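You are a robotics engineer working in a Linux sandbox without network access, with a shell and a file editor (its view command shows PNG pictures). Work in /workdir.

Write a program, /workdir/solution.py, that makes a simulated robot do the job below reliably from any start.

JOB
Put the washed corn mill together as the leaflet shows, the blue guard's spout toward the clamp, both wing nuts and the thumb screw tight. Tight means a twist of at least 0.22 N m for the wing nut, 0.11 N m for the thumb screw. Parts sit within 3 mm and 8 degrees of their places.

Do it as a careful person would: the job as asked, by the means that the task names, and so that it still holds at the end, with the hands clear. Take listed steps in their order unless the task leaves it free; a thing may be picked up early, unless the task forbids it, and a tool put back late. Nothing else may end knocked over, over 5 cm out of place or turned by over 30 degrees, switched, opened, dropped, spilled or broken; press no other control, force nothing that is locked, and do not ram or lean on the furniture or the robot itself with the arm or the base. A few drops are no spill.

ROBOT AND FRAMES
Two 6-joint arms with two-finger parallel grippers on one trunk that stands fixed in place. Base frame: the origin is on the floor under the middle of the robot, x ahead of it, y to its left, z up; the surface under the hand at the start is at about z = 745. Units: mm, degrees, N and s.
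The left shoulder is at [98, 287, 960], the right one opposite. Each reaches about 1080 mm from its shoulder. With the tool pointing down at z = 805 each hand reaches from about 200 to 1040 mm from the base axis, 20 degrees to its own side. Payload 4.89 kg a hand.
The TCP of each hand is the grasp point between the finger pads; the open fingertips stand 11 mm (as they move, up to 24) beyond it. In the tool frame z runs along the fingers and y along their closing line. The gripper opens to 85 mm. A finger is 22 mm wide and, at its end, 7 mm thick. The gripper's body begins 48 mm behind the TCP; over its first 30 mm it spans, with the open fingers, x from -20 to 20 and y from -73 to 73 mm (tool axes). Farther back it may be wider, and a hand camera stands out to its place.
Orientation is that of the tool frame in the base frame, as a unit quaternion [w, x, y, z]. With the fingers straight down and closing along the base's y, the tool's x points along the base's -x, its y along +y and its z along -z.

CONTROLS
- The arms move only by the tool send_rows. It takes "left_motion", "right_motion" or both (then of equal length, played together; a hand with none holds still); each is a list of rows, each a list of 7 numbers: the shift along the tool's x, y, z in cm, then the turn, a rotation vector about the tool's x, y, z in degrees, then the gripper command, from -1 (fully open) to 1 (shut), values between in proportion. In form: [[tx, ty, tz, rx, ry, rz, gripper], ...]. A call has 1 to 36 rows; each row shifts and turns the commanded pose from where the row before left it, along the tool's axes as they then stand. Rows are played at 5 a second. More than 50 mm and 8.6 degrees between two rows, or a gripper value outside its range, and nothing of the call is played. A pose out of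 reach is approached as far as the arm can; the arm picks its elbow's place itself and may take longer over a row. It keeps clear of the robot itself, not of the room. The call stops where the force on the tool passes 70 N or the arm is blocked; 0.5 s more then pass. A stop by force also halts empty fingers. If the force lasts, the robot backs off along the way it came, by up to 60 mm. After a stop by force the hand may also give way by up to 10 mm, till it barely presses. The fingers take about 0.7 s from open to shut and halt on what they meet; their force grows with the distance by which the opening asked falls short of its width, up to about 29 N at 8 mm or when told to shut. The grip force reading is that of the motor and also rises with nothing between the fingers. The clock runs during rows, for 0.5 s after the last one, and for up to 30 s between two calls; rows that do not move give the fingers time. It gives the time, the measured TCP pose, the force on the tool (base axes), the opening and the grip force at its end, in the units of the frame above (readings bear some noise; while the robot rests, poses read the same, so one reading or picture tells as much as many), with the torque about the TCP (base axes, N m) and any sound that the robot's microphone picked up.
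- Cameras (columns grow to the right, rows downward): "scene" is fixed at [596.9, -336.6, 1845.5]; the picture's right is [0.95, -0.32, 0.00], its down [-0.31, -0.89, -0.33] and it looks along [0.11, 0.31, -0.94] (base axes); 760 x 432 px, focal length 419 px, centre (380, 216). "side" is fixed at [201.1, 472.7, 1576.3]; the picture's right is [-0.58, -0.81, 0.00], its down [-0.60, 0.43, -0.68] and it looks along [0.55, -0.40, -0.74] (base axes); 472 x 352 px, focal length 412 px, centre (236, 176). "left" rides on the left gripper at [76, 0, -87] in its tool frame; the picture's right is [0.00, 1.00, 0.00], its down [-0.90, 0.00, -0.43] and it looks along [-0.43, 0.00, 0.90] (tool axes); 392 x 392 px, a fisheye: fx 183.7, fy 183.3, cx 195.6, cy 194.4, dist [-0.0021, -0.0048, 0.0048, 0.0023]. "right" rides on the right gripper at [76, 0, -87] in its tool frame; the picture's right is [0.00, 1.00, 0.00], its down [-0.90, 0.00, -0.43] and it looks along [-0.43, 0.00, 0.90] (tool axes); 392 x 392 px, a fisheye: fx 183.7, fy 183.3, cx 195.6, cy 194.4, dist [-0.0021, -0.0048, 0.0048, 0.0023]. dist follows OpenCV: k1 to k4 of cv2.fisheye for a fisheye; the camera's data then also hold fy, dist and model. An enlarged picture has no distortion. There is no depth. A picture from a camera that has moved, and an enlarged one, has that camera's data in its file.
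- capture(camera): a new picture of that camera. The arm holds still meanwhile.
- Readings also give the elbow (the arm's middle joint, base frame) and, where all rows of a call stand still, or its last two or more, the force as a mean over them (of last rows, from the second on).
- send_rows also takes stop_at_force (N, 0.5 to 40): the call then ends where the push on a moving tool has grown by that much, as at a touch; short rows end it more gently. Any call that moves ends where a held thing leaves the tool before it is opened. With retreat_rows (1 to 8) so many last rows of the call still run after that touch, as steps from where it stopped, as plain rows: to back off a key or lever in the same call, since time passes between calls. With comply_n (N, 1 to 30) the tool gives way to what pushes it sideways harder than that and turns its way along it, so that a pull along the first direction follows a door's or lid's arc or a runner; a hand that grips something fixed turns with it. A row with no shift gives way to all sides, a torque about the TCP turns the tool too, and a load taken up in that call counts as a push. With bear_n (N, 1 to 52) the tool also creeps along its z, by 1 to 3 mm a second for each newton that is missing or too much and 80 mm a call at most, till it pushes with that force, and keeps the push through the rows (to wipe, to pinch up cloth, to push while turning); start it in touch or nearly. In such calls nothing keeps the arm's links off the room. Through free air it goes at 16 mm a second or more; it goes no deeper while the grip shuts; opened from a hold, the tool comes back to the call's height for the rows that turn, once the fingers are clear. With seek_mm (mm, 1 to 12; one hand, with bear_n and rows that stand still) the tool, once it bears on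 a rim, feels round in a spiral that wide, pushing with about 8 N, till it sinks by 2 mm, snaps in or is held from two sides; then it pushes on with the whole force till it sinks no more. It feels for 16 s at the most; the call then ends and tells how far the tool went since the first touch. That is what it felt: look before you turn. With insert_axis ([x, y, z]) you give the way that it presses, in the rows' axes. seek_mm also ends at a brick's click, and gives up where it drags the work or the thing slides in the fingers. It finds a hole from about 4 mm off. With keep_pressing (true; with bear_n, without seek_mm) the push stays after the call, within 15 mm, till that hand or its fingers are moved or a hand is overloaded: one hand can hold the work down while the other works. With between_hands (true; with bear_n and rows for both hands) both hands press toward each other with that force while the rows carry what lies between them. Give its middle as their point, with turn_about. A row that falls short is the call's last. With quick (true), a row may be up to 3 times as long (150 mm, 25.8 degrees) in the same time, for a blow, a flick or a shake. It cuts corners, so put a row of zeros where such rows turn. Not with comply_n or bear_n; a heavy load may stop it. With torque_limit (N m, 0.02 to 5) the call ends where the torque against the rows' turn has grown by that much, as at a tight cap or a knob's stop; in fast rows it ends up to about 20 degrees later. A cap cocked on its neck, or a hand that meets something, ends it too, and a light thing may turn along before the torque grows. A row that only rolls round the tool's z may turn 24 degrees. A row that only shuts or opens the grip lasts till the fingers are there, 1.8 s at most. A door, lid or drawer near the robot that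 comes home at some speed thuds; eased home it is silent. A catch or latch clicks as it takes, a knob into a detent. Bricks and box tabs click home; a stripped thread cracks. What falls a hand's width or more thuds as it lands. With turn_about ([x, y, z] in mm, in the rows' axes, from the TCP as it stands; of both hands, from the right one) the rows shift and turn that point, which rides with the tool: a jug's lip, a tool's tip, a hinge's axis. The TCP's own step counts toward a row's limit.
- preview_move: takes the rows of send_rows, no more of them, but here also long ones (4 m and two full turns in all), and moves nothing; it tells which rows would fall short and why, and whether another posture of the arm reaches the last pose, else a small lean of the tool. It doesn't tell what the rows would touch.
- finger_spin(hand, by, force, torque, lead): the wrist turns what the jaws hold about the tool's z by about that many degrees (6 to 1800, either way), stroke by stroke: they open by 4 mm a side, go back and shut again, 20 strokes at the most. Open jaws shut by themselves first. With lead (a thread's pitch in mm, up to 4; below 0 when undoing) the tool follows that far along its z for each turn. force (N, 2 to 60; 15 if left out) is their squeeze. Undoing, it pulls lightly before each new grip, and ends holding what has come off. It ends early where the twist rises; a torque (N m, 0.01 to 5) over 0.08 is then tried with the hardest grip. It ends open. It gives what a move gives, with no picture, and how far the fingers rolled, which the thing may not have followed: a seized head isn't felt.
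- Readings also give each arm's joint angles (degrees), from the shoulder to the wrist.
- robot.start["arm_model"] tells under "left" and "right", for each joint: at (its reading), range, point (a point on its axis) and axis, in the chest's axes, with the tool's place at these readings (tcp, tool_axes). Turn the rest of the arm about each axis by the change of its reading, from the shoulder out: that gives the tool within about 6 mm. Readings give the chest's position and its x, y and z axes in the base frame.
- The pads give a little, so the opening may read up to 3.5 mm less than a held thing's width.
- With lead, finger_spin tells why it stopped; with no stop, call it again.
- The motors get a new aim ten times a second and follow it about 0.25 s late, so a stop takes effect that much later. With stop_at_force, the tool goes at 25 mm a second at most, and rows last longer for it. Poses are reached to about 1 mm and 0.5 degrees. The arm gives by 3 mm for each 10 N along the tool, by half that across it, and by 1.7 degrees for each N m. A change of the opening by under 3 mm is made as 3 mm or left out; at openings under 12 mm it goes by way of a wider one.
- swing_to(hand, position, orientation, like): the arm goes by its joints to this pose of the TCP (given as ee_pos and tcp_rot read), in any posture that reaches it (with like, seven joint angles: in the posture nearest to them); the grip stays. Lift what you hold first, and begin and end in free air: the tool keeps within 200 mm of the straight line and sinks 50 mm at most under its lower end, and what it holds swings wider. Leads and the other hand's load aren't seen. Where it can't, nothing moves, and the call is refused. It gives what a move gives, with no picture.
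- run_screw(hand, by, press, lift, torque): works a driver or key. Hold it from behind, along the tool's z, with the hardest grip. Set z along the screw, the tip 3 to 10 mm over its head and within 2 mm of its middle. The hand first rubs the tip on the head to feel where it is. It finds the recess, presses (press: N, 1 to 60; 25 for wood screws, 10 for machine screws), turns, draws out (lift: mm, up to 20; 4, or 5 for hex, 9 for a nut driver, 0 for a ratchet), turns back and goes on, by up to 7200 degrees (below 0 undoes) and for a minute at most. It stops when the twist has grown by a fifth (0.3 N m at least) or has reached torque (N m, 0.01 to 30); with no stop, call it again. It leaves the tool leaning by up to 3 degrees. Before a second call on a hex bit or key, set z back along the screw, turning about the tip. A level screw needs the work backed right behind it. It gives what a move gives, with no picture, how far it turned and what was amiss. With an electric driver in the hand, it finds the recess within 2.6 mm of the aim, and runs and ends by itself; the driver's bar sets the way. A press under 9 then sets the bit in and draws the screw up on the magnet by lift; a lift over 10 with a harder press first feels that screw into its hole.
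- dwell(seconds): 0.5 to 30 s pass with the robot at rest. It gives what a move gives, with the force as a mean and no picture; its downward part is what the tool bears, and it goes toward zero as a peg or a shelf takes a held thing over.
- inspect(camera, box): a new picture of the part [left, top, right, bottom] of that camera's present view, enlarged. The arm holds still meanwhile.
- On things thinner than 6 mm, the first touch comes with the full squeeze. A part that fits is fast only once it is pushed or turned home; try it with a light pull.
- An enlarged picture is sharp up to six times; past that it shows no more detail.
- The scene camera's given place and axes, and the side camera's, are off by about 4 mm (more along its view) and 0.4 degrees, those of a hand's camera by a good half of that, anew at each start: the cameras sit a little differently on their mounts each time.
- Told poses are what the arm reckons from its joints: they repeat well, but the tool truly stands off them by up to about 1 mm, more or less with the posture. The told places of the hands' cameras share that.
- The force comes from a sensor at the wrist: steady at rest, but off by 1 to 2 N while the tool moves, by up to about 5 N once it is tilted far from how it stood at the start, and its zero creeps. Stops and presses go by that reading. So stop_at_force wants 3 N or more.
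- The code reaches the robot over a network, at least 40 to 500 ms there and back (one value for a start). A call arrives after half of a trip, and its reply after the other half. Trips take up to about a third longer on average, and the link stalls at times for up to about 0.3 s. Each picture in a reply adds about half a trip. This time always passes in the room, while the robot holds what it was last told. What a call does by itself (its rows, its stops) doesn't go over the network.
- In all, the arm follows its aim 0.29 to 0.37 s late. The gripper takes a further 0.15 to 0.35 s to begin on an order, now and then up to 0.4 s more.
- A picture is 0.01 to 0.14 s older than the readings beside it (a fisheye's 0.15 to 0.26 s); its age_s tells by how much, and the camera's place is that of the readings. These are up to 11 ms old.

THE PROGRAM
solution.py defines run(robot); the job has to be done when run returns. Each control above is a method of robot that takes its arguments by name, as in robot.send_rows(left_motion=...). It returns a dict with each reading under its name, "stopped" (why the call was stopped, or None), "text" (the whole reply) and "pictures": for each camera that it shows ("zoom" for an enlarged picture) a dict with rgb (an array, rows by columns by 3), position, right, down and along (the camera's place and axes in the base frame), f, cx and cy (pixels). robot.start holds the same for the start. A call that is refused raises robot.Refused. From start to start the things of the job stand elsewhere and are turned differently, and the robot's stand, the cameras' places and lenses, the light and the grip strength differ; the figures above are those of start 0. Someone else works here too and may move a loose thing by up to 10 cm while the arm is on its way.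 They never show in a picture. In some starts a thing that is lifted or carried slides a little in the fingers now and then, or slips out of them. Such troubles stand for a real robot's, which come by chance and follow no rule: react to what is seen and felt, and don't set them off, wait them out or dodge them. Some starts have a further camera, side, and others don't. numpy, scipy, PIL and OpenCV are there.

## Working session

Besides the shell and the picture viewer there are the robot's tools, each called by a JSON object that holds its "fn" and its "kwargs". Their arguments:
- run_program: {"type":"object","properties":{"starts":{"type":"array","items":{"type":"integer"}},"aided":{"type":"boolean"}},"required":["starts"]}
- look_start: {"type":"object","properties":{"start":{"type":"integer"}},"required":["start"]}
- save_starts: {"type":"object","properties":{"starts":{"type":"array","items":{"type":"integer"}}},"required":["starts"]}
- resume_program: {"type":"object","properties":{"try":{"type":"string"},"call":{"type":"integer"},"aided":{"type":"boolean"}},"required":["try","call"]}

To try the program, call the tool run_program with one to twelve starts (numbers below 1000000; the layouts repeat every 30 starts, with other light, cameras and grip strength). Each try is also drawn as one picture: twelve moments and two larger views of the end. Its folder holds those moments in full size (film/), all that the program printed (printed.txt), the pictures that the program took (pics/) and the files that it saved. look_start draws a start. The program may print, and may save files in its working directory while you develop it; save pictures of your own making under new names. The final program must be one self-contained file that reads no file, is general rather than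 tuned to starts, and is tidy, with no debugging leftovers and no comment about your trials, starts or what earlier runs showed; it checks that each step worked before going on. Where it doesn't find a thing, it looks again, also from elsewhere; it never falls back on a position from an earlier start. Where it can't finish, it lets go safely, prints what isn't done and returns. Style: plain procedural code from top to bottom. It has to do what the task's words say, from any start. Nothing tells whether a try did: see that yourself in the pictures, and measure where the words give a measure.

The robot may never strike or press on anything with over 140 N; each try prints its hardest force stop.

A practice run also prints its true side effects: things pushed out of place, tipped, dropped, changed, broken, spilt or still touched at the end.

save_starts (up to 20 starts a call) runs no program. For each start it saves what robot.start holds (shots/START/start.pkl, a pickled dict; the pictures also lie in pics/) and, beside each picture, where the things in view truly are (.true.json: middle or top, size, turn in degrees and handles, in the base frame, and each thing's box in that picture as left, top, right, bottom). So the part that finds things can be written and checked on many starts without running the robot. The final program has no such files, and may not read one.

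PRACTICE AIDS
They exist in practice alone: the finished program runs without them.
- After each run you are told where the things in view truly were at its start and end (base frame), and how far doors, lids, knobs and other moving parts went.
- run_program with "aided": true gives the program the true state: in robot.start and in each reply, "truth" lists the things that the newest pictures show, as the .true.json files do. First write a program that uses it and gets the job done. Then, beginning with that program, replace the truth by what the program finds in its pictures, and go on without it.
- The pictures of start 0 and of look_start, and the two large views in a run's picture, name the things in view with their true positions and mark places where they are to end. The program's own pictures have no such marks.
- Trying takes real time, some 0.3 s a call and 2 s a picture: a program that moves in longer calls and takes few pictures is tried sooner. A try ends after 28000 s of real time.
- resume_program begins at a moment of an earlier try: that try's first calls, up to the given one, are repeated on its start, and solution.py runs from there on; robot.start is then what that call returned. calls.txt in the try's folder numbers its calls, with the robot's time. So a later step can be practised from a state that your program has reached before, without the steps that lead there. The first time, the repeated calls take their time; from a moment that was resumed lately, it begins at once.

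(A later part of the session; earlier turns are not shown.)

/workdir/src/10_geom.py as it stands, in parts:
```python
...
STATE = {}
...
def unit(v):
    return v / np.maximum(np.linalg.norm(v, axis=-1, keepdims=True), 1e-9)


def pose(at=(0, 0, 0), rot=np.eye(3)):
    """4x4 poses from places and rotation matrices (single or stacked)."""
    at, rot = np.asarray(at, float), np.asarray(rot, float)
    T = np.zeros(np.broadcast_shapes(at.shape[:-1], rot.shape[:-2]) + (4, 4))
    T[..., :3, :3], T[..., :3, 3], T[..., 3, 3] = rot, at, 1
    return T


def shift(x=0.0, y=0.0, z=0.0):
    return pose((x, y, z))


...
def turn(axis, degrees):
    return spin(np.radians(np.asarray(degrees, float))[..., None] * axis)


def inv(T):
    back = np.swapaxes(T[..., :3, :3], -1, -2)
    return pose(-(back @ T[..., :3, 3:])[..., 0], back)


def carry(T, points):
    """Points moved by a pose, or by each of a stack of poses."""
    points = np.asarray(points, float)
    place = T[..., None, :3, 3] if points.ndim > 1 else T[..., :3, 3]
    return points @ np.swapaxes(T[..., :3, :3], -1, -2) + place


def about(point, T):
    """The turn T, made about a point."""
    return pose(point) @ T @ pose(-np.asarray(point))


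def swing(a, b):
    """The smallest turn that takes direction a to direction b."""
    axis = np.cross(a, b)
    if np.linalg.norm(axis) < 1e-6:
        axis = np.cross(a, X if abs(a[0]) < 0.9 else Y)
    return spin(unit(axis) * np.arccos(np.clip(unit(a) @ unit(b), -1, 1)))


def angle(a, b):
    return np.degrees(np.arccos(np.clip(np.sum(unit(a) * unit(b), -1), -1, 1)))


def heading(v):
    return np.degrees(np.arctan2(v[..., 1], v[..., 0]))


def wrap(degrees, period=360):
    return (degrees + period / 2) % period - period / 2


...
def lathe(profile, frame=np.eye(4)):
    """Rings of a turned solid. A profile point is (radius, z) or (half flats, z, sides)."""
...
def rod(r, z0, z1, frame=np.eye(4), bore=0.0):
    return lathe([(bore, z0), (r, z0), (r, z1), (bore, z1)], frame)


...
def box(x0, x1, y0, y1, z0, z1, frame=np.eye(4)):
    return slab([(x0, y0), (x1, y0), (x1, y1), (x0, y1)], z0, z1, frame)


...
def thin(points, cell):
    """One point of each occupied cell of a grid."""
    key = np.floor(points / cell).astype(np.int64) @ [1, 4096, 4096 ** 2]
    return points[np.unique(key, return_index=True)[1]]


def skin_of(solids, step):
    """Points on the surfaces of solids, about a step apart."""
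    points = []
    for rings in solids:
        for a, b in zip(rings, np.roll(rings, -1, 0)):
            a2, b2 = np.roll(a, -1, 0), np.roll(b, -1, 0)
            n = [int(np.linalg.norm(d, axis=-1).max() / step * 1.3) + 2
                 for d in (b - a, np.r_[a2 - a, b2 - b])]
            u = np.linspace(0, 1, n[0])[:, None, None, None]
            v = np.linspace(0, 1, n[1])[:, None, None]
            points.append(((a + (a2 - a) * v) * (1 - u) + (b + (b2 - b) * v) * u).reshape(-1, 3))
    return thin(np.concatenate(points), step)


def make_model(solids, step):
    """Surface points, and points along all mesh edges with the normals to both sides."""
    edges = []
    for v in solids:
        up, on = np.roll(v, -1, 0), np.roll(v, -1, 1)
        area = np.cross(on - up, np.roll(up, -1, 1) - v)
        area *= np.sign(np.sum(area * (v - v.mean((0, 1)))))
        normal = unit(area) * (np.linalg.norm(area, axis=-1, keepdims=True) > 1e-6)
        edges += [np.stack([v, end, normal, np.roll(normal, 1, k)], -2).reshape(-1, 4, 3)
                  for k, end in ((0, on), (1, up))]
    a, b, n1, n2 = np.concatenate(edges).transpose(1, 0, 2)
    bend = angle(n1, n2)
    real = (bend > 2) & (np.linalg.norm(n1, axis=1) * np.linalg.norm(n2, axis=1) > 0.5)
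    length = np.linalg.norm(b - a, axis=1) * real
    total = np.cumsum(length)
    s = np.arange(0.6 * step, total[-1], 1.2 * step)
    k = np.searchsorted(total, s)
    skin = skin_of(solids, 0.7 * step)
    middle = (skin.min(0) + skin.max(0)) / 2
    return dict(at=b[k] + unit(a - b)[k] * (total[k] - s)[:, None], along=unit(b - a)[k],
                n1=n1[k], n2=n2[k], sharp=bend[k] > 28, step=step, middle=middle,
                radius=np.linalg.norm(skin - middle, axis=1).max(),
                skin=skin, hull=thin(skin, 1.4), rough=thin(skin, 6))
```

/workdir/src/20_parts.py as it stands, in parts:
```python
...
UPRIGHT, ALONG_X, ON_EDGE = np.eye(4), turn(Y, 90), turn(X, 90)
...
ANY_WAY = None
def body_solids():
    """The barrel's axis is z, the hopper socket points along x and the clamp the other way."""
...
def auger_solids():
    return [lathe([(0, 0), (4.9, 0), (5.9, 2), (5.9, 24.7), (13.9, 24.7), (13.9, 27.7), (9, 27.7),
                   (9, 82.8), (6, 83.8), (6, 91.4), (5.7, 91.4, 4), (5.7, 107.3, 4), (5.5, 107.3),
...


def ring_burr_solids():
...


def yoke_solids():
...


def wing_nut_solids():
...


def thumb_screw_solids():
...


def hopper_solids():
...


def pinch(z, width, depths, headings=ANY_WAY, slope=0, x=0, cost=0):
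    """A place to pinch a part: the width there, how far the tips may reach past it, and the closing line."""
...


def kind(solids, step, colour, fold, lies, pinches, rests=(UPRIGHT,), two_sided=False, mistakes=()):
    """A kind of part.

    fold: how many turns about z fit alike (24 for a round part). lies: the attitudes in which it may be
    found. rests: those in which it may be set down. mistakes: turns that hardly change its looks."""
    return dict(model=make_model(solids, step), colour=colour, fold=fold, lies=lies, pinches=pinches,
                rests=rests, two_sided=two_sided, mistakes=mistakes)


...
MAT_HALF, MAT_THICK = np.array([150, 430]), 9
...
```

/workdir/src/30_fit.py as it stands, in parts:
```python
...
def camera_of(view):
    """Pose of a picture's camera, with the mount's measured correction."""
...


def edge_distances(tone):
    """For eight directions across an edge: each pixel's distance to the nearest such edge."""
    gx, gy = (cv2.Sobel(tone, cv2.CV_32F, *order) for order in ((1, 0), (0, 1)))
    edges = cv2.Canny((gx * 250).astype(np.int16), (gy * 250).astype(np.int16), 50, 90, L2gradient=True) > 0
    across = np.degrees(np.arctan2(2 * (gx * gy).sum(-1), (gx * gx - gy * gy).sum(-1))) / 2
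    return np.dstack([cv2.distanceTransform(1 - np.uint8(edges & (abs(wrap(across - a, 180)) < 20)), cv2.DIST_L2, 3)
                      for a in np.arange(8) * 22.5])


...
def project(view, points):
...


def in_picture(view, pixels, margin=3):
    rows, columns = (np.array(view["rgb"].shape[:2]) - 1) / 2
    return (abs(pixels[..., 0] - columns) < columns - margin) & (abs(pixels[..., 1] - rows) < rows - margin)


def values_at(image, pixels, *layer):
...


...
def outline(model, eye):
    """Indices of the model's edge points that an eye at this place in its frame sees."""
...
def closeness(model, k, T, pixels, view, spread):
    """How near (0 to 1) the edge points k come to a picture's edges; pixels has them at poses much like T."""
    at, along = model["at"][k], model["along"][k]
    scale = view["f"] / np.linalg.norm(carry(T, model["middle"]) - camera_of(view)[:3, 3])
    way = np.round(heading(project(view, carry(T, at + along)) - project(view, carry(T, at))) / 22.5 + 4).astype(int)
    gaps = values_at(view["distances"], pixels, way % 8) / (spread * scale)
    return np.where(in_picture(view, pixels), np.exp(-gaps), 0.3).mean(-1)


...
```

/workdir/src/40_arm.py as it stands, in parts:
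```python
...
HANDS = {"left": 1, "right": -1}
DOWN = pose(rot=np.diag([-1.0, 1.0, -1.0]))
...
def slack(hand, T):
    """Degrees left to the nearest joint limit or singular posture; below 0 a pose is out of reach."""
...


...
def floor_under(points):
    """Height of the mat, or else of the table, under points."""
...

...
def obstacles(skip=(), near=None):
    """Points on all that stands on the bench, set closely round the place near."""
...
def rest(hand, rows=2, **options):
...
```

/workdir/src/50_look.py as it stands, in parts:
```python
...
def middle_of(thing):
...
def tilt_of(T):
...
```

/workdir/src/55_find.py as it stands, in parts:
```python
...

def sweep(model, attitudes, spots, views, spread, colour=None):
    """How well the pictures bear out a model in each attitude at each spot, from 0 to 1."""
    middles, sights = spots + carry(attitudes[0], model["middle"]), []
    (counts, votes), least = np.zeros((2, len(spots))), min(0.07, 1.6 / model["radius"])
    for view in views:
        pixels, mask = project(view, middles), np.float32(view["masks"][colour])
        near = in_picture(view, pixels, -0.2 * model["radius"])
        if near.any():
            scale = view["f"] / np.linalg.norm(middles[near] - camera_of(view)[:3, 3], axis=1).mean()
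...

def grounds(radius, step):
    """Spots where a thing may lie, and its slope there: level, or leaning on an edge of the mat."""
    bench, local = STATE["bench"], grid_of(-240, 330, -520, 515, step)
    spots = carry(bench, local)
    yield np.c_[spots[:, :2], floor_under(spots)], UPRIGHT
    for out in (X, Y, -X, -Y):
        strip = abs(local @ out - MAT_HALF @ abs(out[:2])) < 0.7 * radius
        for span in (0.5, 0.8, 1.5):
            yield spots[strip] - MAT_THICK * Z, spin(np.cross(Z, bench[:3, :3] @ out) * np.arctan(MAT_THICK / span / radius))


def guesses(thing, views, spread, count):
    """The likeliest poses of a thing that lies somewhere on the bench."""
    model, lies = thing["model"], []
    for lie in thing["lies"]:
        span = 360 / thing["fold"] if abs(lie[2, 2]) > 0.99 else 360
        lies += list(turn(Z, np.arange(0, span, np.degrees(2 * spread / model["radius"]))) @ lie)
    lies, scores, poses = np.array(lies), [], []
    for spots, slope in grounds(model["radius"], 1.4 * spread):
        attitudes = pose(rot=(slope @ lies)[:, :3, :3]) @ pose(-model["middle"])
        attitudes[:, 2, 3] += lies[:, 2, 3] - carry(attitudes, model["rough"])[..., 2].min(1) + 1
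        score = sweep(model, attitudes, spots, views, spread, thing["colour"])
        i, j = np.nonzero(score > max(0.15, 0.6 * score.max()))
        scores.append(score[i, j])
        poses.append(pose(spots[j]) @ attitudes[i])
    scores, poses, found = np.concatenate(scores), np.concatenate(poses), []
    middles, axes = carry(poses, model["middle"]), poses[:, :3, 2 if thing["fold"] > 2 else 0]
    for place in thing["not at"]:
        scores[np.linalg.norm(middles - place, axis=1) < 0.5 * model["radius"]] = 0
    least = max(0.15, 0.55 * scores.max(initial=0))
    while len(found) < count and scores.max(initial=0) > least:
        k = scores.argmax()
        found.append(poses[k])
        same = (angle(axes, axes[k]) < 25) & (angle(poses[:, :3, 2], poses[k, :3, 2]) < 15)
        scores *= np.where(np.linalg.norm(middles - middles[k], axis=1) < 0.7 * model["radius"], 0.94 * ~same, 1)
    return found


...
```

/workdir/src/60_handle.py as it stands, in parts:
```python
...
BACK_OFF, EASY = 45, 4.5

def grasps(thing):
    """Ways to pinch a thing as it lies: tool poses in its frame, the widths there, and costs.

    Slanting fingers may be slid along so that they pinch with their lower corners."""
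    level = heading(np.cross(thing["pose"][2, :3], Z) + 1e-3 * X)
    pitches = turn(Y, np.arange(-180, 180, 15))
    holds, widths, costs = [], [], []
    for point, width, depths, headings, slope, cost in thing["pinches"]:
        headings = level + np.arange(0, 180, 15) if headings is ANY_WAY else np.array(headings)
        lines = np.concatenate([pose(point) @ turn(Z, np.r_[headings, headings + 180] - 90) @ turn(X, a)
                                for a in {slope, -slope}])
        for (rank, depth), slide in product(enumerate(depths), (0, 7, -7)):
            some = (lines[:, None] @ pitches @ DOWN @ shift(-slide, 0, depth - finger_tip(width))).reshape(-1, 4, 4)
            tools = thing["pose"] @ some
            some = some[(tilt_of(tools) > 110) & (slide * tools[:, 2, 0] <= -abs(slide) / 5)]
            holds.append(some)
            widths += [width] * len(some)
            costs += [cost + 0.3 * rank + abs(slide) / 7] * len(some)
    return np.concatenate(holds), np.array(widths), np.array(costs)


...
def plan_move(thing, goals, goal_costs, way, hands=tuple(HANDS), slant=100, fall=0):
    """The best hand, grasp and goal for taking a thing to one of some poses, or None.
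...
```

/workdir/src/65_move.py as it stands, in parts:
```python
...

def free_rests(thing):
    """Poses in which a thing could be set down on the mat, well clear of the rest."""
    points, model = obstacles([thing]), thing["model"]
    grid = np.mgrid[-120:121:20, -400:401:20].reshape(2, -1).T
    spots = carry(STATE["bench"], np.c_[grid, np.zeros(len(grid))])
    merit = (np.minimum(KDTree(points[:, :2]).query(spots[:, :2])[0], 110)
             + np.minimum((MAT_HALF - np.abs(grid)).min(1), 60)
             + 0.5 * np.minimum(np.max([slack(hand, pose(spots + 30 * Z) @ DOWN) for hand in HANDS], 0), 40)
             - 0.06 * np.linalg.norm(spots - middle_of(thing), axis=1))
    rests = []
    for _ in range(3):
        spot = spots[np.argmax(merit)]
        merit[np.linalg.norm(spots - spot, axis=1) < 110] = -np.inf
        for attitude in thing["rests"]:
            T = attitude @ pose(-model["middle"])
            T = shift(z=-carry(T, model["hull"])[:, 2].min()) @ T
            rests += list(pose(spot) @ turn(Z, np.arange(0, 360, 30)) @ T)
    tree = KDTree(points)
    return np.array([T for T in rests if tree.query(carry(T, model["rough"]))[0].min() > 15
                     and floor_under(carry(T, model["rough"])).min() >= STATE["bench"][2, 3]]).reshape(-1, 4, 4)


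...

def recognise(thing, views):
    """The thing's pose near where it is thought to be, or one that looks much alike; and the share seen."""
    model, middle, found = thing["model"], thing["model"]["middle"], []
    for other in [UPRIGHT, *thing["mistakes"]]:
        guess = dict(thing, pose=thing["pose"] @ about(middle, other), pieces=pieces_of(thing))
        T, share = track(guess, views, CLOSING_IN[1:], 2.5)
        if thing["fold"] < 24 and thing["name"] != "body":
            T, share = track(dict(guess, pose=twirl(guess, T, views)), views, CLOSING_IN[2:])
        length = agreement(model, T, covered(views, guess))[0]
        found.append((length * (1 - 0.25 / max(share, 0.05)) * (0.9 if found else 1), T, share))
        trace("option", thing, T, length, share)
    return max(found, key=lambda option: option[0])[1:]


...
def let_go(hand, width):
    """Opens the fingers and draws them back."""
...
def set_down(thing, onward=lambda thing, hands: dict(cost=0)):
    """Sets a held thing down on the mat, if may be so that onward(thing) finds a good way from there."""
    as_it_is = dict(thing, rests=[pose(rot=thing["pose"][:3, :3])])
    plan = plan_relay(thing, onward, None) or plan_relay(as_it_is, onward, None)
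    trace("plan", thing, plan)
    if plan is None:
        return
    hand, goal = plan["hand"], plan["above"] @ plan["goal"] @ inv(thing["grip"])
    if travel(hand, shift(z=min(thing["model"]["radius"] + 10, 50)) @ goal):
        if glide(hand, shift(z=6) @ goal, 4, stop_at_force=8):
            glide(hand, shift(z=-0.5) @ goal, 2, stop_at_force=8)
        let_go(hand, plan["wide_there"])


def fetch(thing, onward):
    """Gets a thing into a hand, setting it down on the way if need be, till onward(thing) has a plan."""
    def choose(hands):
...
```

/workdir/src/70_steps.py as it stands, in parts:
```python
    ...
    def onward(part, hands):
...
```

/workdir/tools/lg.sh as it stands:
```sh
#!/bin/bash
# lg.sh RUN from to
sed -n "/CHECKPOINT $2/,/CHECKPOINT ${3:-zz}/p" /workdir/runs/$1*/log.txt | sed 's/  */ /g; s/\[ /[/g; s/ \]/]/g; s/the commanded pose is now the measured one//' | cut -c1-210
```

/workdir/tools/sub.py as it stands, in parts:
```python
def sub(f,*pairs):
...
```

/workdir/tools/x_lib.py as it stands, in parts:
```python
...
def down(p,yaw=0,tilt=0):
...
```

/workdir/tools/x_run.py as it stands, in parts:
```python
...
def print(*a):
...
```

{"fn": "run_program", "kwargs": {"starts": [2,4,5,6,7,8,10,11,13,15,17,19]}}

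```text
start 2: the program did not end by itself; ended at 117 s after 85 calls; force stops 0; side effects: none; picture: runs/036_start2/film.png
truly, at the start (base frame, mm): mill body middle [864.0, -167.0, 826.0], turned 177.0 degrees; auger middle [718.0, -208.0, 768.0], turned -17.0 degrees; ring burr middle [861.0, 235.0, 758.0], turned 134.0 degrees; hub burr middle [670.0, 320.0, 763.0], turned 173.0 degrees; meal guard middle [851.0, 74.0, 765.0], turned 12.0 degrees; thrust ring middle [868.0, -509.0, 757.0], turned 39.0 degrees; mill spring middle [784.0, -501.0, 761.0], turned 20.0 degrees; thrust cup middle [1005.0, -394.0, 751.0], turned 129.0 degrees; mill yoke middle [959.0, 258.0, 779.0], turned -18.0 degrees; spacer sleeve middle [668.0, 249.0, 769.0], turned -159.0 degrees; fibre washer middle [705.0, 180.0, 766.0], turned -90.0 degrees; spacer sleeve middle [796.0, 349.0, 760.0], turned -11.0 degrees; fibre washer middle [705.0, 120.0, 766.0], turned -90.0 degrees; mill hopper middle [730.0, -329.0, 796.0], turned 90.0 degrees; wing nut middle [743.0, 234.0, 764.0], turned 16.0 degrees; wing nut middle [816.0, 164.0, 764.0], turned 178.0 degrees
truly, at the end (base frame, mm): mill body middle [864.0, -167.0, 826.0], turned 177.0 degrees; auger middle [718.0, -208.0, 768.0], turned -17.0 degrees; ring burr middle [861.0, 235.0, 758.0], turned 134.0 degrees; hub burr middle [670.0, 320.0, 763.0], turned 173.0 degrees; meal guard middle [851.0, 74.0, 765.0], turned 12.0 degrees; thrust ring middle [868.0, -509.0, 757.0], turned 39.0 degrees; mill spring middle [784.0, -501.0, 761.0], turned 20.0 degrees; thrust cup middle [1005.0, -394.0, 751.0], turned 129.0 degrees; mill yoke middle [959.0, 258.0, 779.0], turned -18.0 degrees; spacer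 sleeve middle [668.0, 249.0, 769.0], turned -159.0 degrees; fibre washer middle [705.0, 180.0, 766.0], turned -90.0 degrees; spacer sleeve middle [796.0, 349.0, 760.0], turned -11.0 degrees; fibre washer middle [705.0, 120.0, 766.0], turned -90.0 degrees; mill hopper middle [730.0, -329.0, 796.0], turned 90.0 degrees; wing nut middle [743.0, 234.0, 764.0], turned 16.0 degrees; wing nut middle [816.0, 164.0, 764.0], turned 178.0 degrees

start 4: the simulator could not run this start; take another

start 5: the simulator could not run this start; take another

start 6: the simulator could not run this start; take another

start 7: the program ran to its end; ended at 1372 s after 695 calls; force stops 0; side effects: none; picture: runs/036_start7/film.png
truly, at the start (base frame, mm): mill body middle [786.0, -20.0, 826.0], turned 133.0 degrees; auger middle [691.0, -310.0, 768.0], turned -141.0 degrees; ring burr middle [785.0, 400.0, 758.0], turned -90.0 degrees; hub burr middle [785.0, 310.0, 763.0], turned -90.0 degrees; meal guard middle [830.0, 185.0, 765.0], turned 81.0 degrees; thrust ring middle [821.0, -414.0, 757.0], turned -106.0 degrees; mill spring middle [836.0, -312.0, 761.0], turned -74.0 degrees; thrust cup middle [1034.0, -293.0, 751.0], turned -175.0 degrees; mill yoke middle [968.0, 354.0, 777.0], turned 106.0 degrees; spacer sleeve middle [668.0, 338.0, 769.0], turned 168.0 degrees; fibre washer middle [705.0, 280.0, 766.0], turned -90.0 degrees; spacer sleeve middle [676.0, 391.0, 769.0], turned -83.0 degrees; fibre washer middle [705.0, 220.0, 766.0], turned -90.0 degrees; mill hopper middle [730.0, -229.0, 796.0], turned 90.0 degrees; wing nut middle [895.0, 450.0, 759.0], turned -88.0 degrees; wing nut middle [867.0, 265.0, 764.0], turned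 28.0 degrees
truly, at the end (base frame, mm): mill body middle [786.0, -20.0, 826.0], turned 133.0 degrees; auger middle [753.0, 15.0, 824.0], turned 119.0 degrees; ring burr middle [753.0, 15.0, 843.0], turned -109.0 degrees; hub burr middle [753.0, 15.0, 857.0], turned -150.0 degrees; meal guard middle [760.0, 7.0, 850.0], turned 134.0 degrees; thrust ring middle [753.0, 15.0, 870.0], turned -54.0 degrees; mill spring middle [753.0, 14.0, 880.0], turned -53.0 degrees; thrust cup middle [753.0, 15.0, 893.0], turned -161.0 degrees; mill yoke middle [753.0, 14.0, 894.0], turned 133.0 degrees; spacer sleeve middle [810.0, 68.0, 854.0], turned 131.0 degrees; fibre washer middle [696.0, -38.0, 881.0], turned -105.0 degrees; spacer sleeve middle [696.0, -38.0, 854.0], turned -119.0 degrees; fibre washer middle [810.0, 68.0, 881.0], turned -92.0 degrees; mill hopper middle [730.0, -229.0, 796.0], turned 90.0 degrees; wing nut middle [851.0, 269.0, 764.0], turned 50.0 degrees; wing nut middle [696.0, -38.0, 893.0], turned -43.0 degrees
   call 562 STOPPED stopped in row 11 (left hand): the held thing left the tool; the commanded pose is now the measured one
STOPPED RuntimeError('no hold was found on the wing nut')
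fitted 13 picks [0, 0, 1, 1, 1, 1, 1, 0, 1, 1, 1, 1, 1, 1, 1, 1, 1] t 1371.7 calls 695 cpu 313 wall 2111 in calls {'send_rows': 760, 'inspect': 203, 'capture': 1}

start 8: the simulator could not run this start; take another

start 10: the simulator could not run this start; take another

start 11: the simulator could not run this start; take another

start 13: the simulator could not run this start; take another

start 15: the simulator could not run this start; take another

start 17: the simulator could not run this start; take another

start 19: the simulator could not run this start; take another
```

```bash
cd /workdir; free -m; cat /sys/fs/cgroup/memory.max /sys/fs/cgroup/memory.peak /sys/fs/cgroup/memory.events 2>/dev/null; ls runs | tail -13; tail -3 runs/036_start2/printed.txt; ps aux --sort=-rss | head -5 | cut -c1-200; df -h /workdir | tail -1; tools/lg.sh 036_start7 13 | head -40
```

```text
               total        used        free      shared  buff/cache   available
Mem:            3984         382        3509          13         318        3602
Swap:              0           0           0
035_start4
036_start10
036_start11
036_start13
036_start15
036_start17
036_start19
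036_start2
036_start4
036_start5
036_start6
036_start7
036_start8
USER       PID %CPU %MEM    VSZ   RSS TTY      STAT START   TIME COMMAND
root         1  0.3  0.3  66264 13972 ?        S<Ll Dec26   1:37 /process_api --firecracker-init --addr 0.0.0.0:2024 --max-ws-buffer-size 32768 --block-local-connections --log-vsock-port 5002 --contro
agent    12018  0.0  0.1   7112  4200 ?        R    06:10   0:00 ps aux --sort=-rss
agent    12020  0.0  0.0   7696  3336 ?        S    06:10   0:00 cut -c1-200
/dev/vda        252G  3.4G   78G   5% /
CHECKPOINT 13 call 547 t 1108.6
1119.8 locate wing nut [894.65 445.09 752.44] yaw 90.2 tilt 38.2 moved [0.01 1.87 1.65] [4.8 0.4 -2.2] share 0.61 2 snap 99
1119.8 plan wing nut left pick [894.95 461.3 773.01] yaw -89.8 tilt 141.8 place [810.51 67.79 917.02] yaw 162.8 tilt 179.8 wide 39 39 cost 2.1
1124.1 centre wing nut moved [-0.24 -0.19 0.01] [0. 0. 0.] share 0.74 1 snap 101
 1129.7 shut off [-1.29 -0.1 1.81] want 17.0 [894.8, 461.0, 770.8] F [2.5, 1.6, 1.5] M [-0.07, 0.19, -0.2] open 18.0 | 
1129.7 held [0.63 0.36 -0.] [1.34 -0. -0.09] shown [-0. 0. -0.07] [-0.14 1.8 0.03] 0.75
 call 562 STOPPED stopped in row 11 (left hand): the held thing left the tool; 
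1144.5 locate wing nut [862.73 276.71 755.33] yaw 43.6 tilt 0.0 moved [-9.86 1.22 -0.77] [20.8 -6.1 1.8] share 0.14 2 snap 103
1158.3 locate wing nut [851.25 276.98 750.29] yaw 54.7 tilt 36.3 moved [-3.84 -1.63 -4.53] [23.7 -2.6 8.4] share 0.18 2 snap 105
1172.0 locate wing nut [853.76 276.84 750.2] yaw 51.3 tilt 37.0 moved [-4.14 -0.58 -4.6] [18.5 -10.1 2.4] share 0.17 2 snap 107
1308.2 locate wing nut [850.81 269. 775.86] yaw -130.5 tilt 179.8 moved [-4.84 3.34 0.59] [35.1 -13.7 -153.4] share 0.69 2 snap 109
1308.2 plan wing nut None
1315.8 locate wing nut [851.63 269.2 775.48] yaw -129.9 tilt 178.9 moved [0.42 0.16 0.59] [0.5 1.1 0.2] share 0.61 2 snap 111
1315.8 plan wing nut None
1322.0 locate wing nut [851.67 268.89 775.02] yaw -129.9 tilt 178.7 moved [-0.07 -0.34 0.14] [0. 0.2 0.2] share 0.61 2 snap 113
1322.0 plan wing nut None
1328.2 locate wing nut [851.55 268.87 775.19] yaw -129.2 tilt 179.1 moved [-0.08 -0.07 0.29] [-0.1 -0.4 0.7] share 0.61 2 snap 115
1328.2 plan wing nut None
1334.2 locate wing nut [851.47 269.03 775.06] yaw -129.2 tilt 179.4 moved [-0.06 0.11 0.2] [-0.1 -0.3 0.1] share 0.60 2 snap 117
1334.2 plan wing nut None
1340.3 locate wing nut [851.6 269.13 775.14] yaw -129.5 tilt 179.1 moved [0.05 0.08 0.29] [0. 0.4 -0.3] share 0.63 2 snap 119
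1340.3 plan wing nut None
1346.3 locate wing nut [851.61 268.99 774.74] yaw -129.4 tilt 179.7 moved [0.17 -0.21 -0.16] [-0.4 -1.2 0.2] share 0.66 2 snap 121
1346.3 plan wing nut None
1352.5 locate wing nut [851.39 268.81 775.16] yaw -129.6 tilt 179.7 moved [-0.23 -0.2 0.42] [-0.2 0. -0.2] share 0.67 2 snap 123
1352.5 plan wing nut None
1359.6 locate wing nut [851.32 268.94 775.45] yaw -130.0 tilt 179.1 moved [-0.35 0.21 0.61] [0.7 1. -0.2] share 0.64 2 snap 125
1359.6 plan wing nut None
1366.8 locate wing nut [851.16 268.72 775.26] yaw -129.2 tilt 179.5 moved [-0.18 -0.25 0.39] [-0.2 -0.4 1.1] share 0.61 2 snap 127
1366.8 plan wing nut None
STOPPED RuntimeError('no hold was found on the wing nut')
```

```bash
cd /workdir; for d in runs/036*; do echo $d $(ls $d | wc -l) $(wc -l < $d/calls.txt 2>/dev/null) $(tail -1 $d/log.txt 2>/dev/null | cut -c1-80); done; dmesg 2>/dev/null | tail -5; /usr/bin/time -v ./py tmp/f2.py 11 2>&1 | grep -i "maximum res"; ./py -c "
import resource,solution;print(resource.getrusage(0).ru_maxrss/1024)"
```

```text
runs/036_start10 5 37.5 overview bench [815.13 -39.93 754. ] yaw -0.1 tilt 0.0 leaflet [196.62
runs/036_start11 6 199.1 scanned bench [ 815.08 -188.33 753.81] yaw -0.1 tilt 0.0 leaflet [189.77
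runs/036_start13 5 31.9 overview bench [ 814.42 -191.82 754. ] yaw -0.0 tilt 0.0 leaflet [175.7
runs/036_start15 6 153.5 scanned bench [815.49 -40.23 753.91] yaw 0.0 tilt 0.0 leaflet [197.9 49
runs/036_start17 6 166.3 scanned bench [ 815.43 -189.84 754.04] yaw 0.1 tilt 0.0 leaflet [212.65
runs/036_start19 5 36.0 overview bench [817.57 -39.27 754. ] yaw -0.1 tilt 0.0 leaflet [184.74 -
runs/036_start2 8 85 32.8 overview bench [818.69 -93.15 754. ] yaw -0.1 tilt 0.0 leaflet [218.49
runs/036_start4 5 32.2 overview bench [869.93 -91.25 754. ] yaw 0.6 tilt 0.0 leaflet [196.61 6
runs/036_start5 5 29.1 overview bench [811.6 -89.26 754. ] yaw -0.1 tilt 0.0 leaflet [215.29 -
runs/036_start6 5 32.1 overview bench [857.54 -89.59 754. ] yaw -0.2 tilt 0.0 leaflet [212.37
runs/036_start7 152 695 STOPPED RuntimeError('no hold was found on the wing nut')
runs/036_start8 6 202.7 scanned bench [815.08 9.58 754.1 ] yaw 0.1 tilt 0.0 leaflet [169.66 -14
290.20703125bash: runs/036_start10/calls.txt: No such file or directory
bash: runs/036_start11/calls.txt: No such file or directory
bash: runs/036_start13/calls.txt: No such file or directory
bash: runs/036_start15/calls.txt: No such file or directory
bash: runs/036_start17/calls.txt: No such file or directory
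bash: runs/036_start19/calls.txt: No such file or directory
bash: runs/036_start4/calls.txt: No such file or directory
bash: runs/036_start5/calls.txt: No such file or directory
bash: runs/036_start6/calls.txt: No such file or directory
bash: runs/036_start8/calls.txt: No such file or directory
```

```bash
cd /workdir; grep -h "option" runs/03[456]*/log.txt | awk '{printf "%s/%s/%s ", $4,$6,$8; if (NR%2==0) printf "| "}'; echo; cat > tmp/s.py <<'EOF'
from sub import sub
sub('src/10_geom.py',('''            points.append(((a + (a2 - a) * v) * (1 - u) + (b + (b2 - b) * v) * u).reshape(-1, 3))
''','''            points.append(thin(((a + (a2 - a) * v) * (1 - u) + (b + (b2 - b) * v) * u).reshape(-1, 3), step))
'''))
sub('src/30_fit.py',
('''each pixel's distance to the nearest such edge."""''','''each pixel's distance (in quarters) to the nearest such edge."""'''),
('''    return np.dstack([cv2.distanceTransform(1 - np.uint8(edges & (abs(wrap(across - a, 180)) < 20)), cv2.DIST_L2, 3)
                      for a in np.arange(8) * 22.5])
''','''    layers = [1 - np.uint8(edges & (abs(wrap(across - a, 180)) < 20)) for a in np.arange(8) * 22.5]
    return np.dstack([np.uint8(cv2.distanceTransform(layer, cv2.DIST_L2, 3).clip(0, 63) * 4) for layer in layers])
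'''),
('way % 8) / (spread * scale)','way % 8) / (4 * spread * scale)'))
s=open('src/55_find.py').read()
a=s.index('def sweep(');b=s.index('def grounds(')
s=s[:a]+'''def colourful(model, middles, views, colour):
    """Which places show some of a colour in most of the pictures that take them in."""
    counts, votes = np.zeros((2, len(middles)))
    for view in views:
        pixels = project(view, middles)
        near = in_picture(view, pixels, -0.2 * model["radius"])
        if near.any():
            size = int(2 * model["radius"] * scale_of(view, middles[near].mean(0)))
            blurred = cv2.blur(np.float32(view["masks"][colour]), (size, size))
            counts += near
            votes += near & (values_at(blurred, pixels) > min(0.07, 1.6 / model["radius"]))
    return votes > 0.6 * counts


def rim_of(model, eye):
    """Some of the edge points that show from about an eye's direction."""
    side = tuple(np.round(5 * unit(eye - model["middle"])))
    if side not in model["rims"]:
        k = outline(model, model["middle"] + unit(np.array(side)) * np.linalg.norm(eye - model["middle"]))
        model["rims"][side] = k[np.linspace(0, len(k) - 1, 70).astype(int)]
    return model["rims"][side]


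def sweep(model, attitudes, spots, views, spread, colour=None):
    """How well the pictures bear out a model in each attitude at each spot, from 0 to 1."""
    (edges, fills), counts = np.zeros((2, len(attitudes), len(spots)), np.float32), np.zeros(len(spots), np.float32)
    middles, inner = spots + carry(attitudes[0], model["middle"]), model["hull"][::len(model["hull"]) // 30]
    for view in views:
        near = np.flatnonzero(in_picture(view, project(view, middles), -0.2 * model["radius"]))
        counts[near] += 1
        for i, A in enumerate(attitudes if len(near) else []):
            body = project(view, spots[near, None] + carry(A, inner))
            fill = np.where(in_picture(view, body), values_at(view["masks"][colour], body), 0.3).mean(1)
            fills[i, near] += fill
            likely = near[fill > 0.28]
            if len(likely):
                T = pose(spots[likely].mean(0)) @ A
                k = rim_of(model, carry(inv(T), camera_of(view)[:3, 3]))
                rim = project(view, spots[likely, None] + carry(A, model["at"][k]))
                edges[i, likely] += closeness(model, k, T, rim, view, spread)
    return edges * np.sqrt(fills) / np.maximum(counts, 2) ** 1.5


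'''+s[b:]
open('src/55_find.py','w').write(s)
sub('src/55_find.py',
('''        score = sweep(model, attitudes, spots, views, spread, thing["colour"])
        i, j = np.nonzero(score > max(0.15, 0.6 * score.max()))
''','''        spots = spots[colourful(model, spots + carry(attitudes[0], model["middle"]), views, thing["colour"])]
        score = sweep(model, attitudes, spots, views, spread, thing["colour"])
        i, j = np.nonzero(score > max(0.15, 0.6 * score.max(initial=0)))
'''))
sub('src/10_geom.py',('hull=thin(skin, 1.4), rough=thin(skin, 6))','hull=thin(skin, 1.4), rough=thin(skin, 6), rims={})'))
sub('src/30_fit.py',('''    scale = view["f"] / np.linalg.norm(carry(T, model["middle"]) - camera_of(view)[:3, 3])
''','''    scale = scale_of(view, carry(T, model["middle"]))
'''),('''def in_picture(''','''def scale_of(view, point):
    """Pixels to the millimetre at a point."""
    return view["f"] / np.linalg.norm(point - camera_of(view)[:3, 3])


def in_picture('''))

# rests
s=open('src/20_parts.py').read()
a=s.index('def kind(');b=s.index('PAIRS =')
s=s[:a]+'''def kind(solids, step, colour, fold, lies, pinches, rests=(0,), rights=0, hinges=ANY_WAY, two_sided=False, mistakes=()):
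    """A kind of part.

    fold: how many turns about z fit alike (24 for a round part). lies: the attitudes in which it may be found.
    rests: the tilts at which it may be set down, tipped about lines with the headings hinges; it falls upright
    from as far as rights. mistakes: turns that hardly change its looks."""
    return dict(model=make_model(solids, step), colour=colour, fold=fold, lies=lies, pinches=pinches,
                rests=rests, rights=rights, hinges=hinges, two_sided=two_sided, mistakes=mistakes)


def tipped(*degrees, axis=X):
    return list(turn(axis, degrees))


KINDS = {
    "body": kind(body_solids(), 1.0, "steel", 1, [UPRIGHT], [pinch(55, 26, (14, 10), (90,), x=-56)]),
    "hopper": kind(hopper_solids(), 1.0, "blue", 24, tipped(90, 72, 180), [pinch(36.5, 35.8, (12, 8))], (72,)),
    "yoke": kind(yoke_solids(), 1.0, "steel", 2, tipped(0, 90, axis=Y),
                 [pinch(44, 23.4, (6, 3), (0,)), pinch(44, 26.5, (8,), (0,), 22, cost=3),
                  pinch(43.7, 13.6, (9, 6), (0,), 90, cost=2)], (0, 22, 95), 22, (90,)),
    "auger": kind(auger_solids(), 0.8, "steel", 24, [UPRIGHT, *ALONG_X @ turn(Z, np.arange(3) * 120)],
                  [pinch(100, 11.4, (9, 6, 4), (0, 90)), pinch(100, 13, (9, 6, 4), cost=1.5)], (90,),
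                  mistakes=tipped(60, 120, 180, 240, 300, axis=Z)),
    "guard": kind([rod(30.35, 0, 21.6, bore=28.3), box(-51.9, -30.5, -11.75, 11.75, 0, 18.5)], 0.6, "blue", 1,
                  [UPRIGHT], [pinch(11, 60.7, (7, 4), (60, 75, 90, 105, 120)),
                              pinch(10, 23.5, (6, 3), (90,), x=-42, cost=2)], (0, 30, 58), 58, (90,),
                  mistakes=tipped(180)),
    "hub burr": kind([lathe([(6.5, 0.85, 4), (27, 0.85), (27, 5.9), (13, 10), (12.95, 19), (6.5, 19, 4)])], 0.6,
                     "steel", 4, tipped(0, 137, 180), [pinch(14.5, 26, (3.5, 2)), pinch(3.5, 54, (8, 5, 2), cost=3)],
                     (0, 35, 62), 62),
    "ring burr": kind(ring_burr_solids(), 0.6, "steel", 6, tipped(0, 180), [pinch(4.5, 47, (3, 2), (0, 60, 120))],
                      (0, 35, 68), 68, (0, 60, 120), mistakes=tipped(180)),
    "thumb screw": kind(thumb_screw_solids(), 0.6, "steel", 2, tipped(0, 106, 76),
                        [pinch(37, 4.3, (8, 4), (90,)), pinch(37, 31.2, (4, 2.5, 1.5), (0,), cost=1)],
                        (104,), 0, (0,)),
    "wing nut": kind(wing_nut_solids(), 0.6, "steel", 2, tipped(0, 90, 120, 180),
                     [pinch(5, 17, (3, 2), (90,)), pinch(5, 17, (3, 2), (72, 108), cost=1),
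                      pinch(15, 39.6, (6, 2), (0,), cost=2)], (0, 32, 122), 32, (0,)),
    "cup": kind([lathe([(0, 7), (6.1, 7), (6.1, 0), (12.45, 0), (12.45, 11.3), (7.5, 12.4), (0, 13)])], 0.6, "steel",
                24, tipped(0, 90, 180), [pinch(5.5, 25, (6, 3.5, 2)), pinch(3, 25, (2,), cost=1)], (0, 45, 90), 45),
    "sleeve": kind([rod(8.9, 0.3, 29.7, bore=4.4)], 0.6, "brass", 24, tipped(0, 90),
                   [pinch(15, 18, (6, 3, 0))], (0, 90), two_sided=True),
    "thrust ring": kind([rod(13.7, 0, 5.9, bore=6.1)], 0.6, "brass", 24, tipped(0, 90),
                        [pinch(3, 27.4, (6, 2, 1, 0))], (0, 55), 55, two_sided=True),
    "spring": kind([lathe([(8.4, 1.8), (9.4, 0.8), (9.9, 0.8), (10.9, 1.8), (10.9, 11.8), (9.9, 12.8), (9.4, 12.8),
                           (8.4, 11.8)])], 0.6, "green", 24, tipped(0, 90), [pinch(7, 22, (5, 3))], (0, 40), 40,
                   two_sided=True),
    "washer": kind([rod(11, 0.4, 3.5, bore=4.4)], 0.6, "red", 24, [UPRIGHT, shift(z=10)],
                   [pinch(2, 22, (5, 1.2, 0.6))], (0, 55), 55, two_sided=True),
}
'''+s[b:]
open('src/20_parts.py','w').write(s)
sub('src/60_handle.py',('''def grasps(thing):''','''def level_line(thing):
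    """The heading, in a thing's own frame, of the line across its axis that lies level."""
    return heading(np.cross(thing["pose"][2, :3], Z) + 1e-3 * X)


def grasps(thing):'''),('''    level = heading(np.cross(thing["pose"][2, :3], Z) + 1e-3 * X)
    pitches''','''    pitches'''),('headings = level + np','headings = level_line(thing) + np'))
s=open('src/65_move.py').read()
a=s.index('def free_rests(');b=s.index('def recognise(')
s=s[:a]+'''def attitudes_at_rest(thing):
    """The attitudes in which a thing may be set down."""
    hinges = thing["hinges"]
    if hinges is ANY_WAY and thing["hand"]:
        hinges = [heading(thing["grip"][1, :3])]
    elif hinges is ANY_WAY:
        hinges = level_line(thing) + np.arange(0, 180, 180 if 20 < tilt_of(thing["pose"]) < 160 else 60)
    tilts = {sign * tilt for tilt in thing["rests"] for sign in (1, -1)}
    return [turn(X, tilt) @ turn(Z, -hinge) for tilt in tilts for hinge in hinges[:None if tilt else 1]]


def landing(thing, T):
    """How a thing comes to lie that is let go at a pose."""
    points = carry(T, thing["model"]["hull"])
    rights = tilt_of(T) < thing["rights"] + 1
    return about(points[np.argmin(points[:, 2])], swing(T[:3, 2], Z)) @ T if rights else T


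def free_rests(thing, attitudes):
    """Poses in which a thing could be set down on the mat, well clear of the rest."""
    points, model = obstacles([thing]), thing["model"]
    grid = np.mgrid[-120:121:20, -400:401:20].reshape(2, -1).T
    spots = carry(STATE["bench"], np.c_[grid, np.zeros(len(grid))])
    merit = (np.minimum(KDTree(points[:, :2]).query(spots[:, :2])[0], 110)
             + np.minimum((MAT_HALF - np.abs(grid)).min(1), 60)
             + 0.5 * np.minimum(np.max([slack(hand, pose(spots + 30 * Z) @ DOWN) for hand in HANDS], 0), 40)
             - 0.06 * np.linalg.norm(spots - middle_of(thing), axis=1))
    rests = []
    for _ in range(3):
        spot = spots[np.argmax(merit)]
        merit[np.linalg.norm(spots - spot, axis=1) < 110] = -np.inf
        for attitude in attitudes:
            T = attitude @ pose(-model["middle"])
            T = shift(z=-carry(T, model["hull"])[:, 2].min()) @ T
            rests += list(pose(spot) @ turn(Z, np.arange(0, 360, 30)) @ T)
    tree = KDTree(points)
    return np.array([T for T in rests if tree.query(carry(T, model["rough"]))[0].min() > 15
                     and floor_under(carry(T, model["rough"])).min() >= STATE["bench"][2, 3]]).reshape(-1, 4, 4)


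def plan_relay(thing, onward, hands, attitudes=None):
    """A move that sets the thing down so that onward(thing) finds a better way from there."""
    rests, best = free_rests(thing, attitudes or attitudes_at_rest(thing)), None
    costs = tilt_of(rests) / 20 + 4 * (tilt_of(rests) > thing["rights"] + 1)
    for _ in range(6):
        plan = plan_move(thing, rests, costs, 25 * Z, hands, fall=8) if len(rests) else None
        if plan is None:
            break
        lying = dict(thing, pose=landing(thing, plan["goal"]), hand=None, pieces=[thing])
        after = onward(lying, hands=tuple(HANDS))
        plan["cost"] += 40 if after is None else 2 * after["cost"]
        if best is None or plan["cost"] < best["cost"]:
            best = plan
        if after is not None and after["cost"] < EASY:
            break
        apart = np.linalg.norm(carry(rests - plan["goal"], thing["model"]["middle"]), axis=1)
        costs[(apart < 30) & (angle(rests[:, :3, 2], plan["goal"][:3, 2]) < 40)] += 3
    return best


'''+s[b:]
open('src/65_move.py','w').write(s)
sub('src/65_move.py',('''    as_it_is = dict(thing, rests=[pose(rot=thing["pose"][:3, :3])])
    plan = plan_relay(thing, onward, None) or plan_relay(as_it_is, onward, None)
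''','''    plan = plan_relay(thing, onward, None) or plan_relay(thing, onward, None, [pose(rot=thing["pose"][:3, :3])])
'''),('''        let_go(hand, plan["wide_there"])


def fetch''','''        let_go(hand, plan["wide_there"])
        thing["pose"] = landing(thing, thing["pose"])


def fetch'''))
EOF
./py tmp/s.py; ./py tmp/m1.py | tr '\n' ';'
```

```text
0/1327/0.63 179/783/0.60 | 0/920/0.64 180/848/0.57 | 0/1070/0.79 180/1028/0.74 | 0/1429/0.67 180/823/0.64 | 0/1043/0.76 180/977/0.69 | 18/1435/0.68 162/833/0.66 | 0/1167/0.81 180/1093/0.75 | 16/1363/0.65 164/747/0.61 | 0/989/0.69 180/942/0.67 | 0/1184/0.56 180/689/0.54 | 0/884/0.63 180/891/0.62 | 0/769/0.65 180/769/0.62 | 0/895/0.70 180/882/0.67 | 0/1185/0.56 179/700/0.54 | 0/1123/0.80 180/1061/0.75 | 0/1465/0.69 179/825/0.63 | 0/1121/0.79 180/1079/0.74 | 
libs peak 48 now 49;import peak 152 now 118;scan peak 267 now 268;body peak 274 now 274;hopper peak 274 now 274;yoke peak 274 now 274;auger peak 274 now 274;guard peak 274 now 274;hub burr peak 283 now 283;ring burr peak 283 now 283;thumb screw peak 283 now 283;wing nut peak 283 now 284;wing nut peak 283 now 284;cup peak 283 now 284;sleeve peak 283 now 284;sleeve peak 283 now 284;thrust ring peak 283 now 284;spring peak 283 now 284;washer peak 283 now 284;washer peak 283 now 284;body 1/0 | hoppe 1/91 | yoke 1/0 | auger 1/0 | guard 1/0 | hub b 1/0 | ring  0/180 | thumb 99/104 | wing  1/0 | wing  1/42 | cup 1/0 | sleev 0/0 | sleev 1/89 | thrus 1/0 | sprin 4/0 | washe 1/0 | washe 1/0;100.81024098396301;
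```

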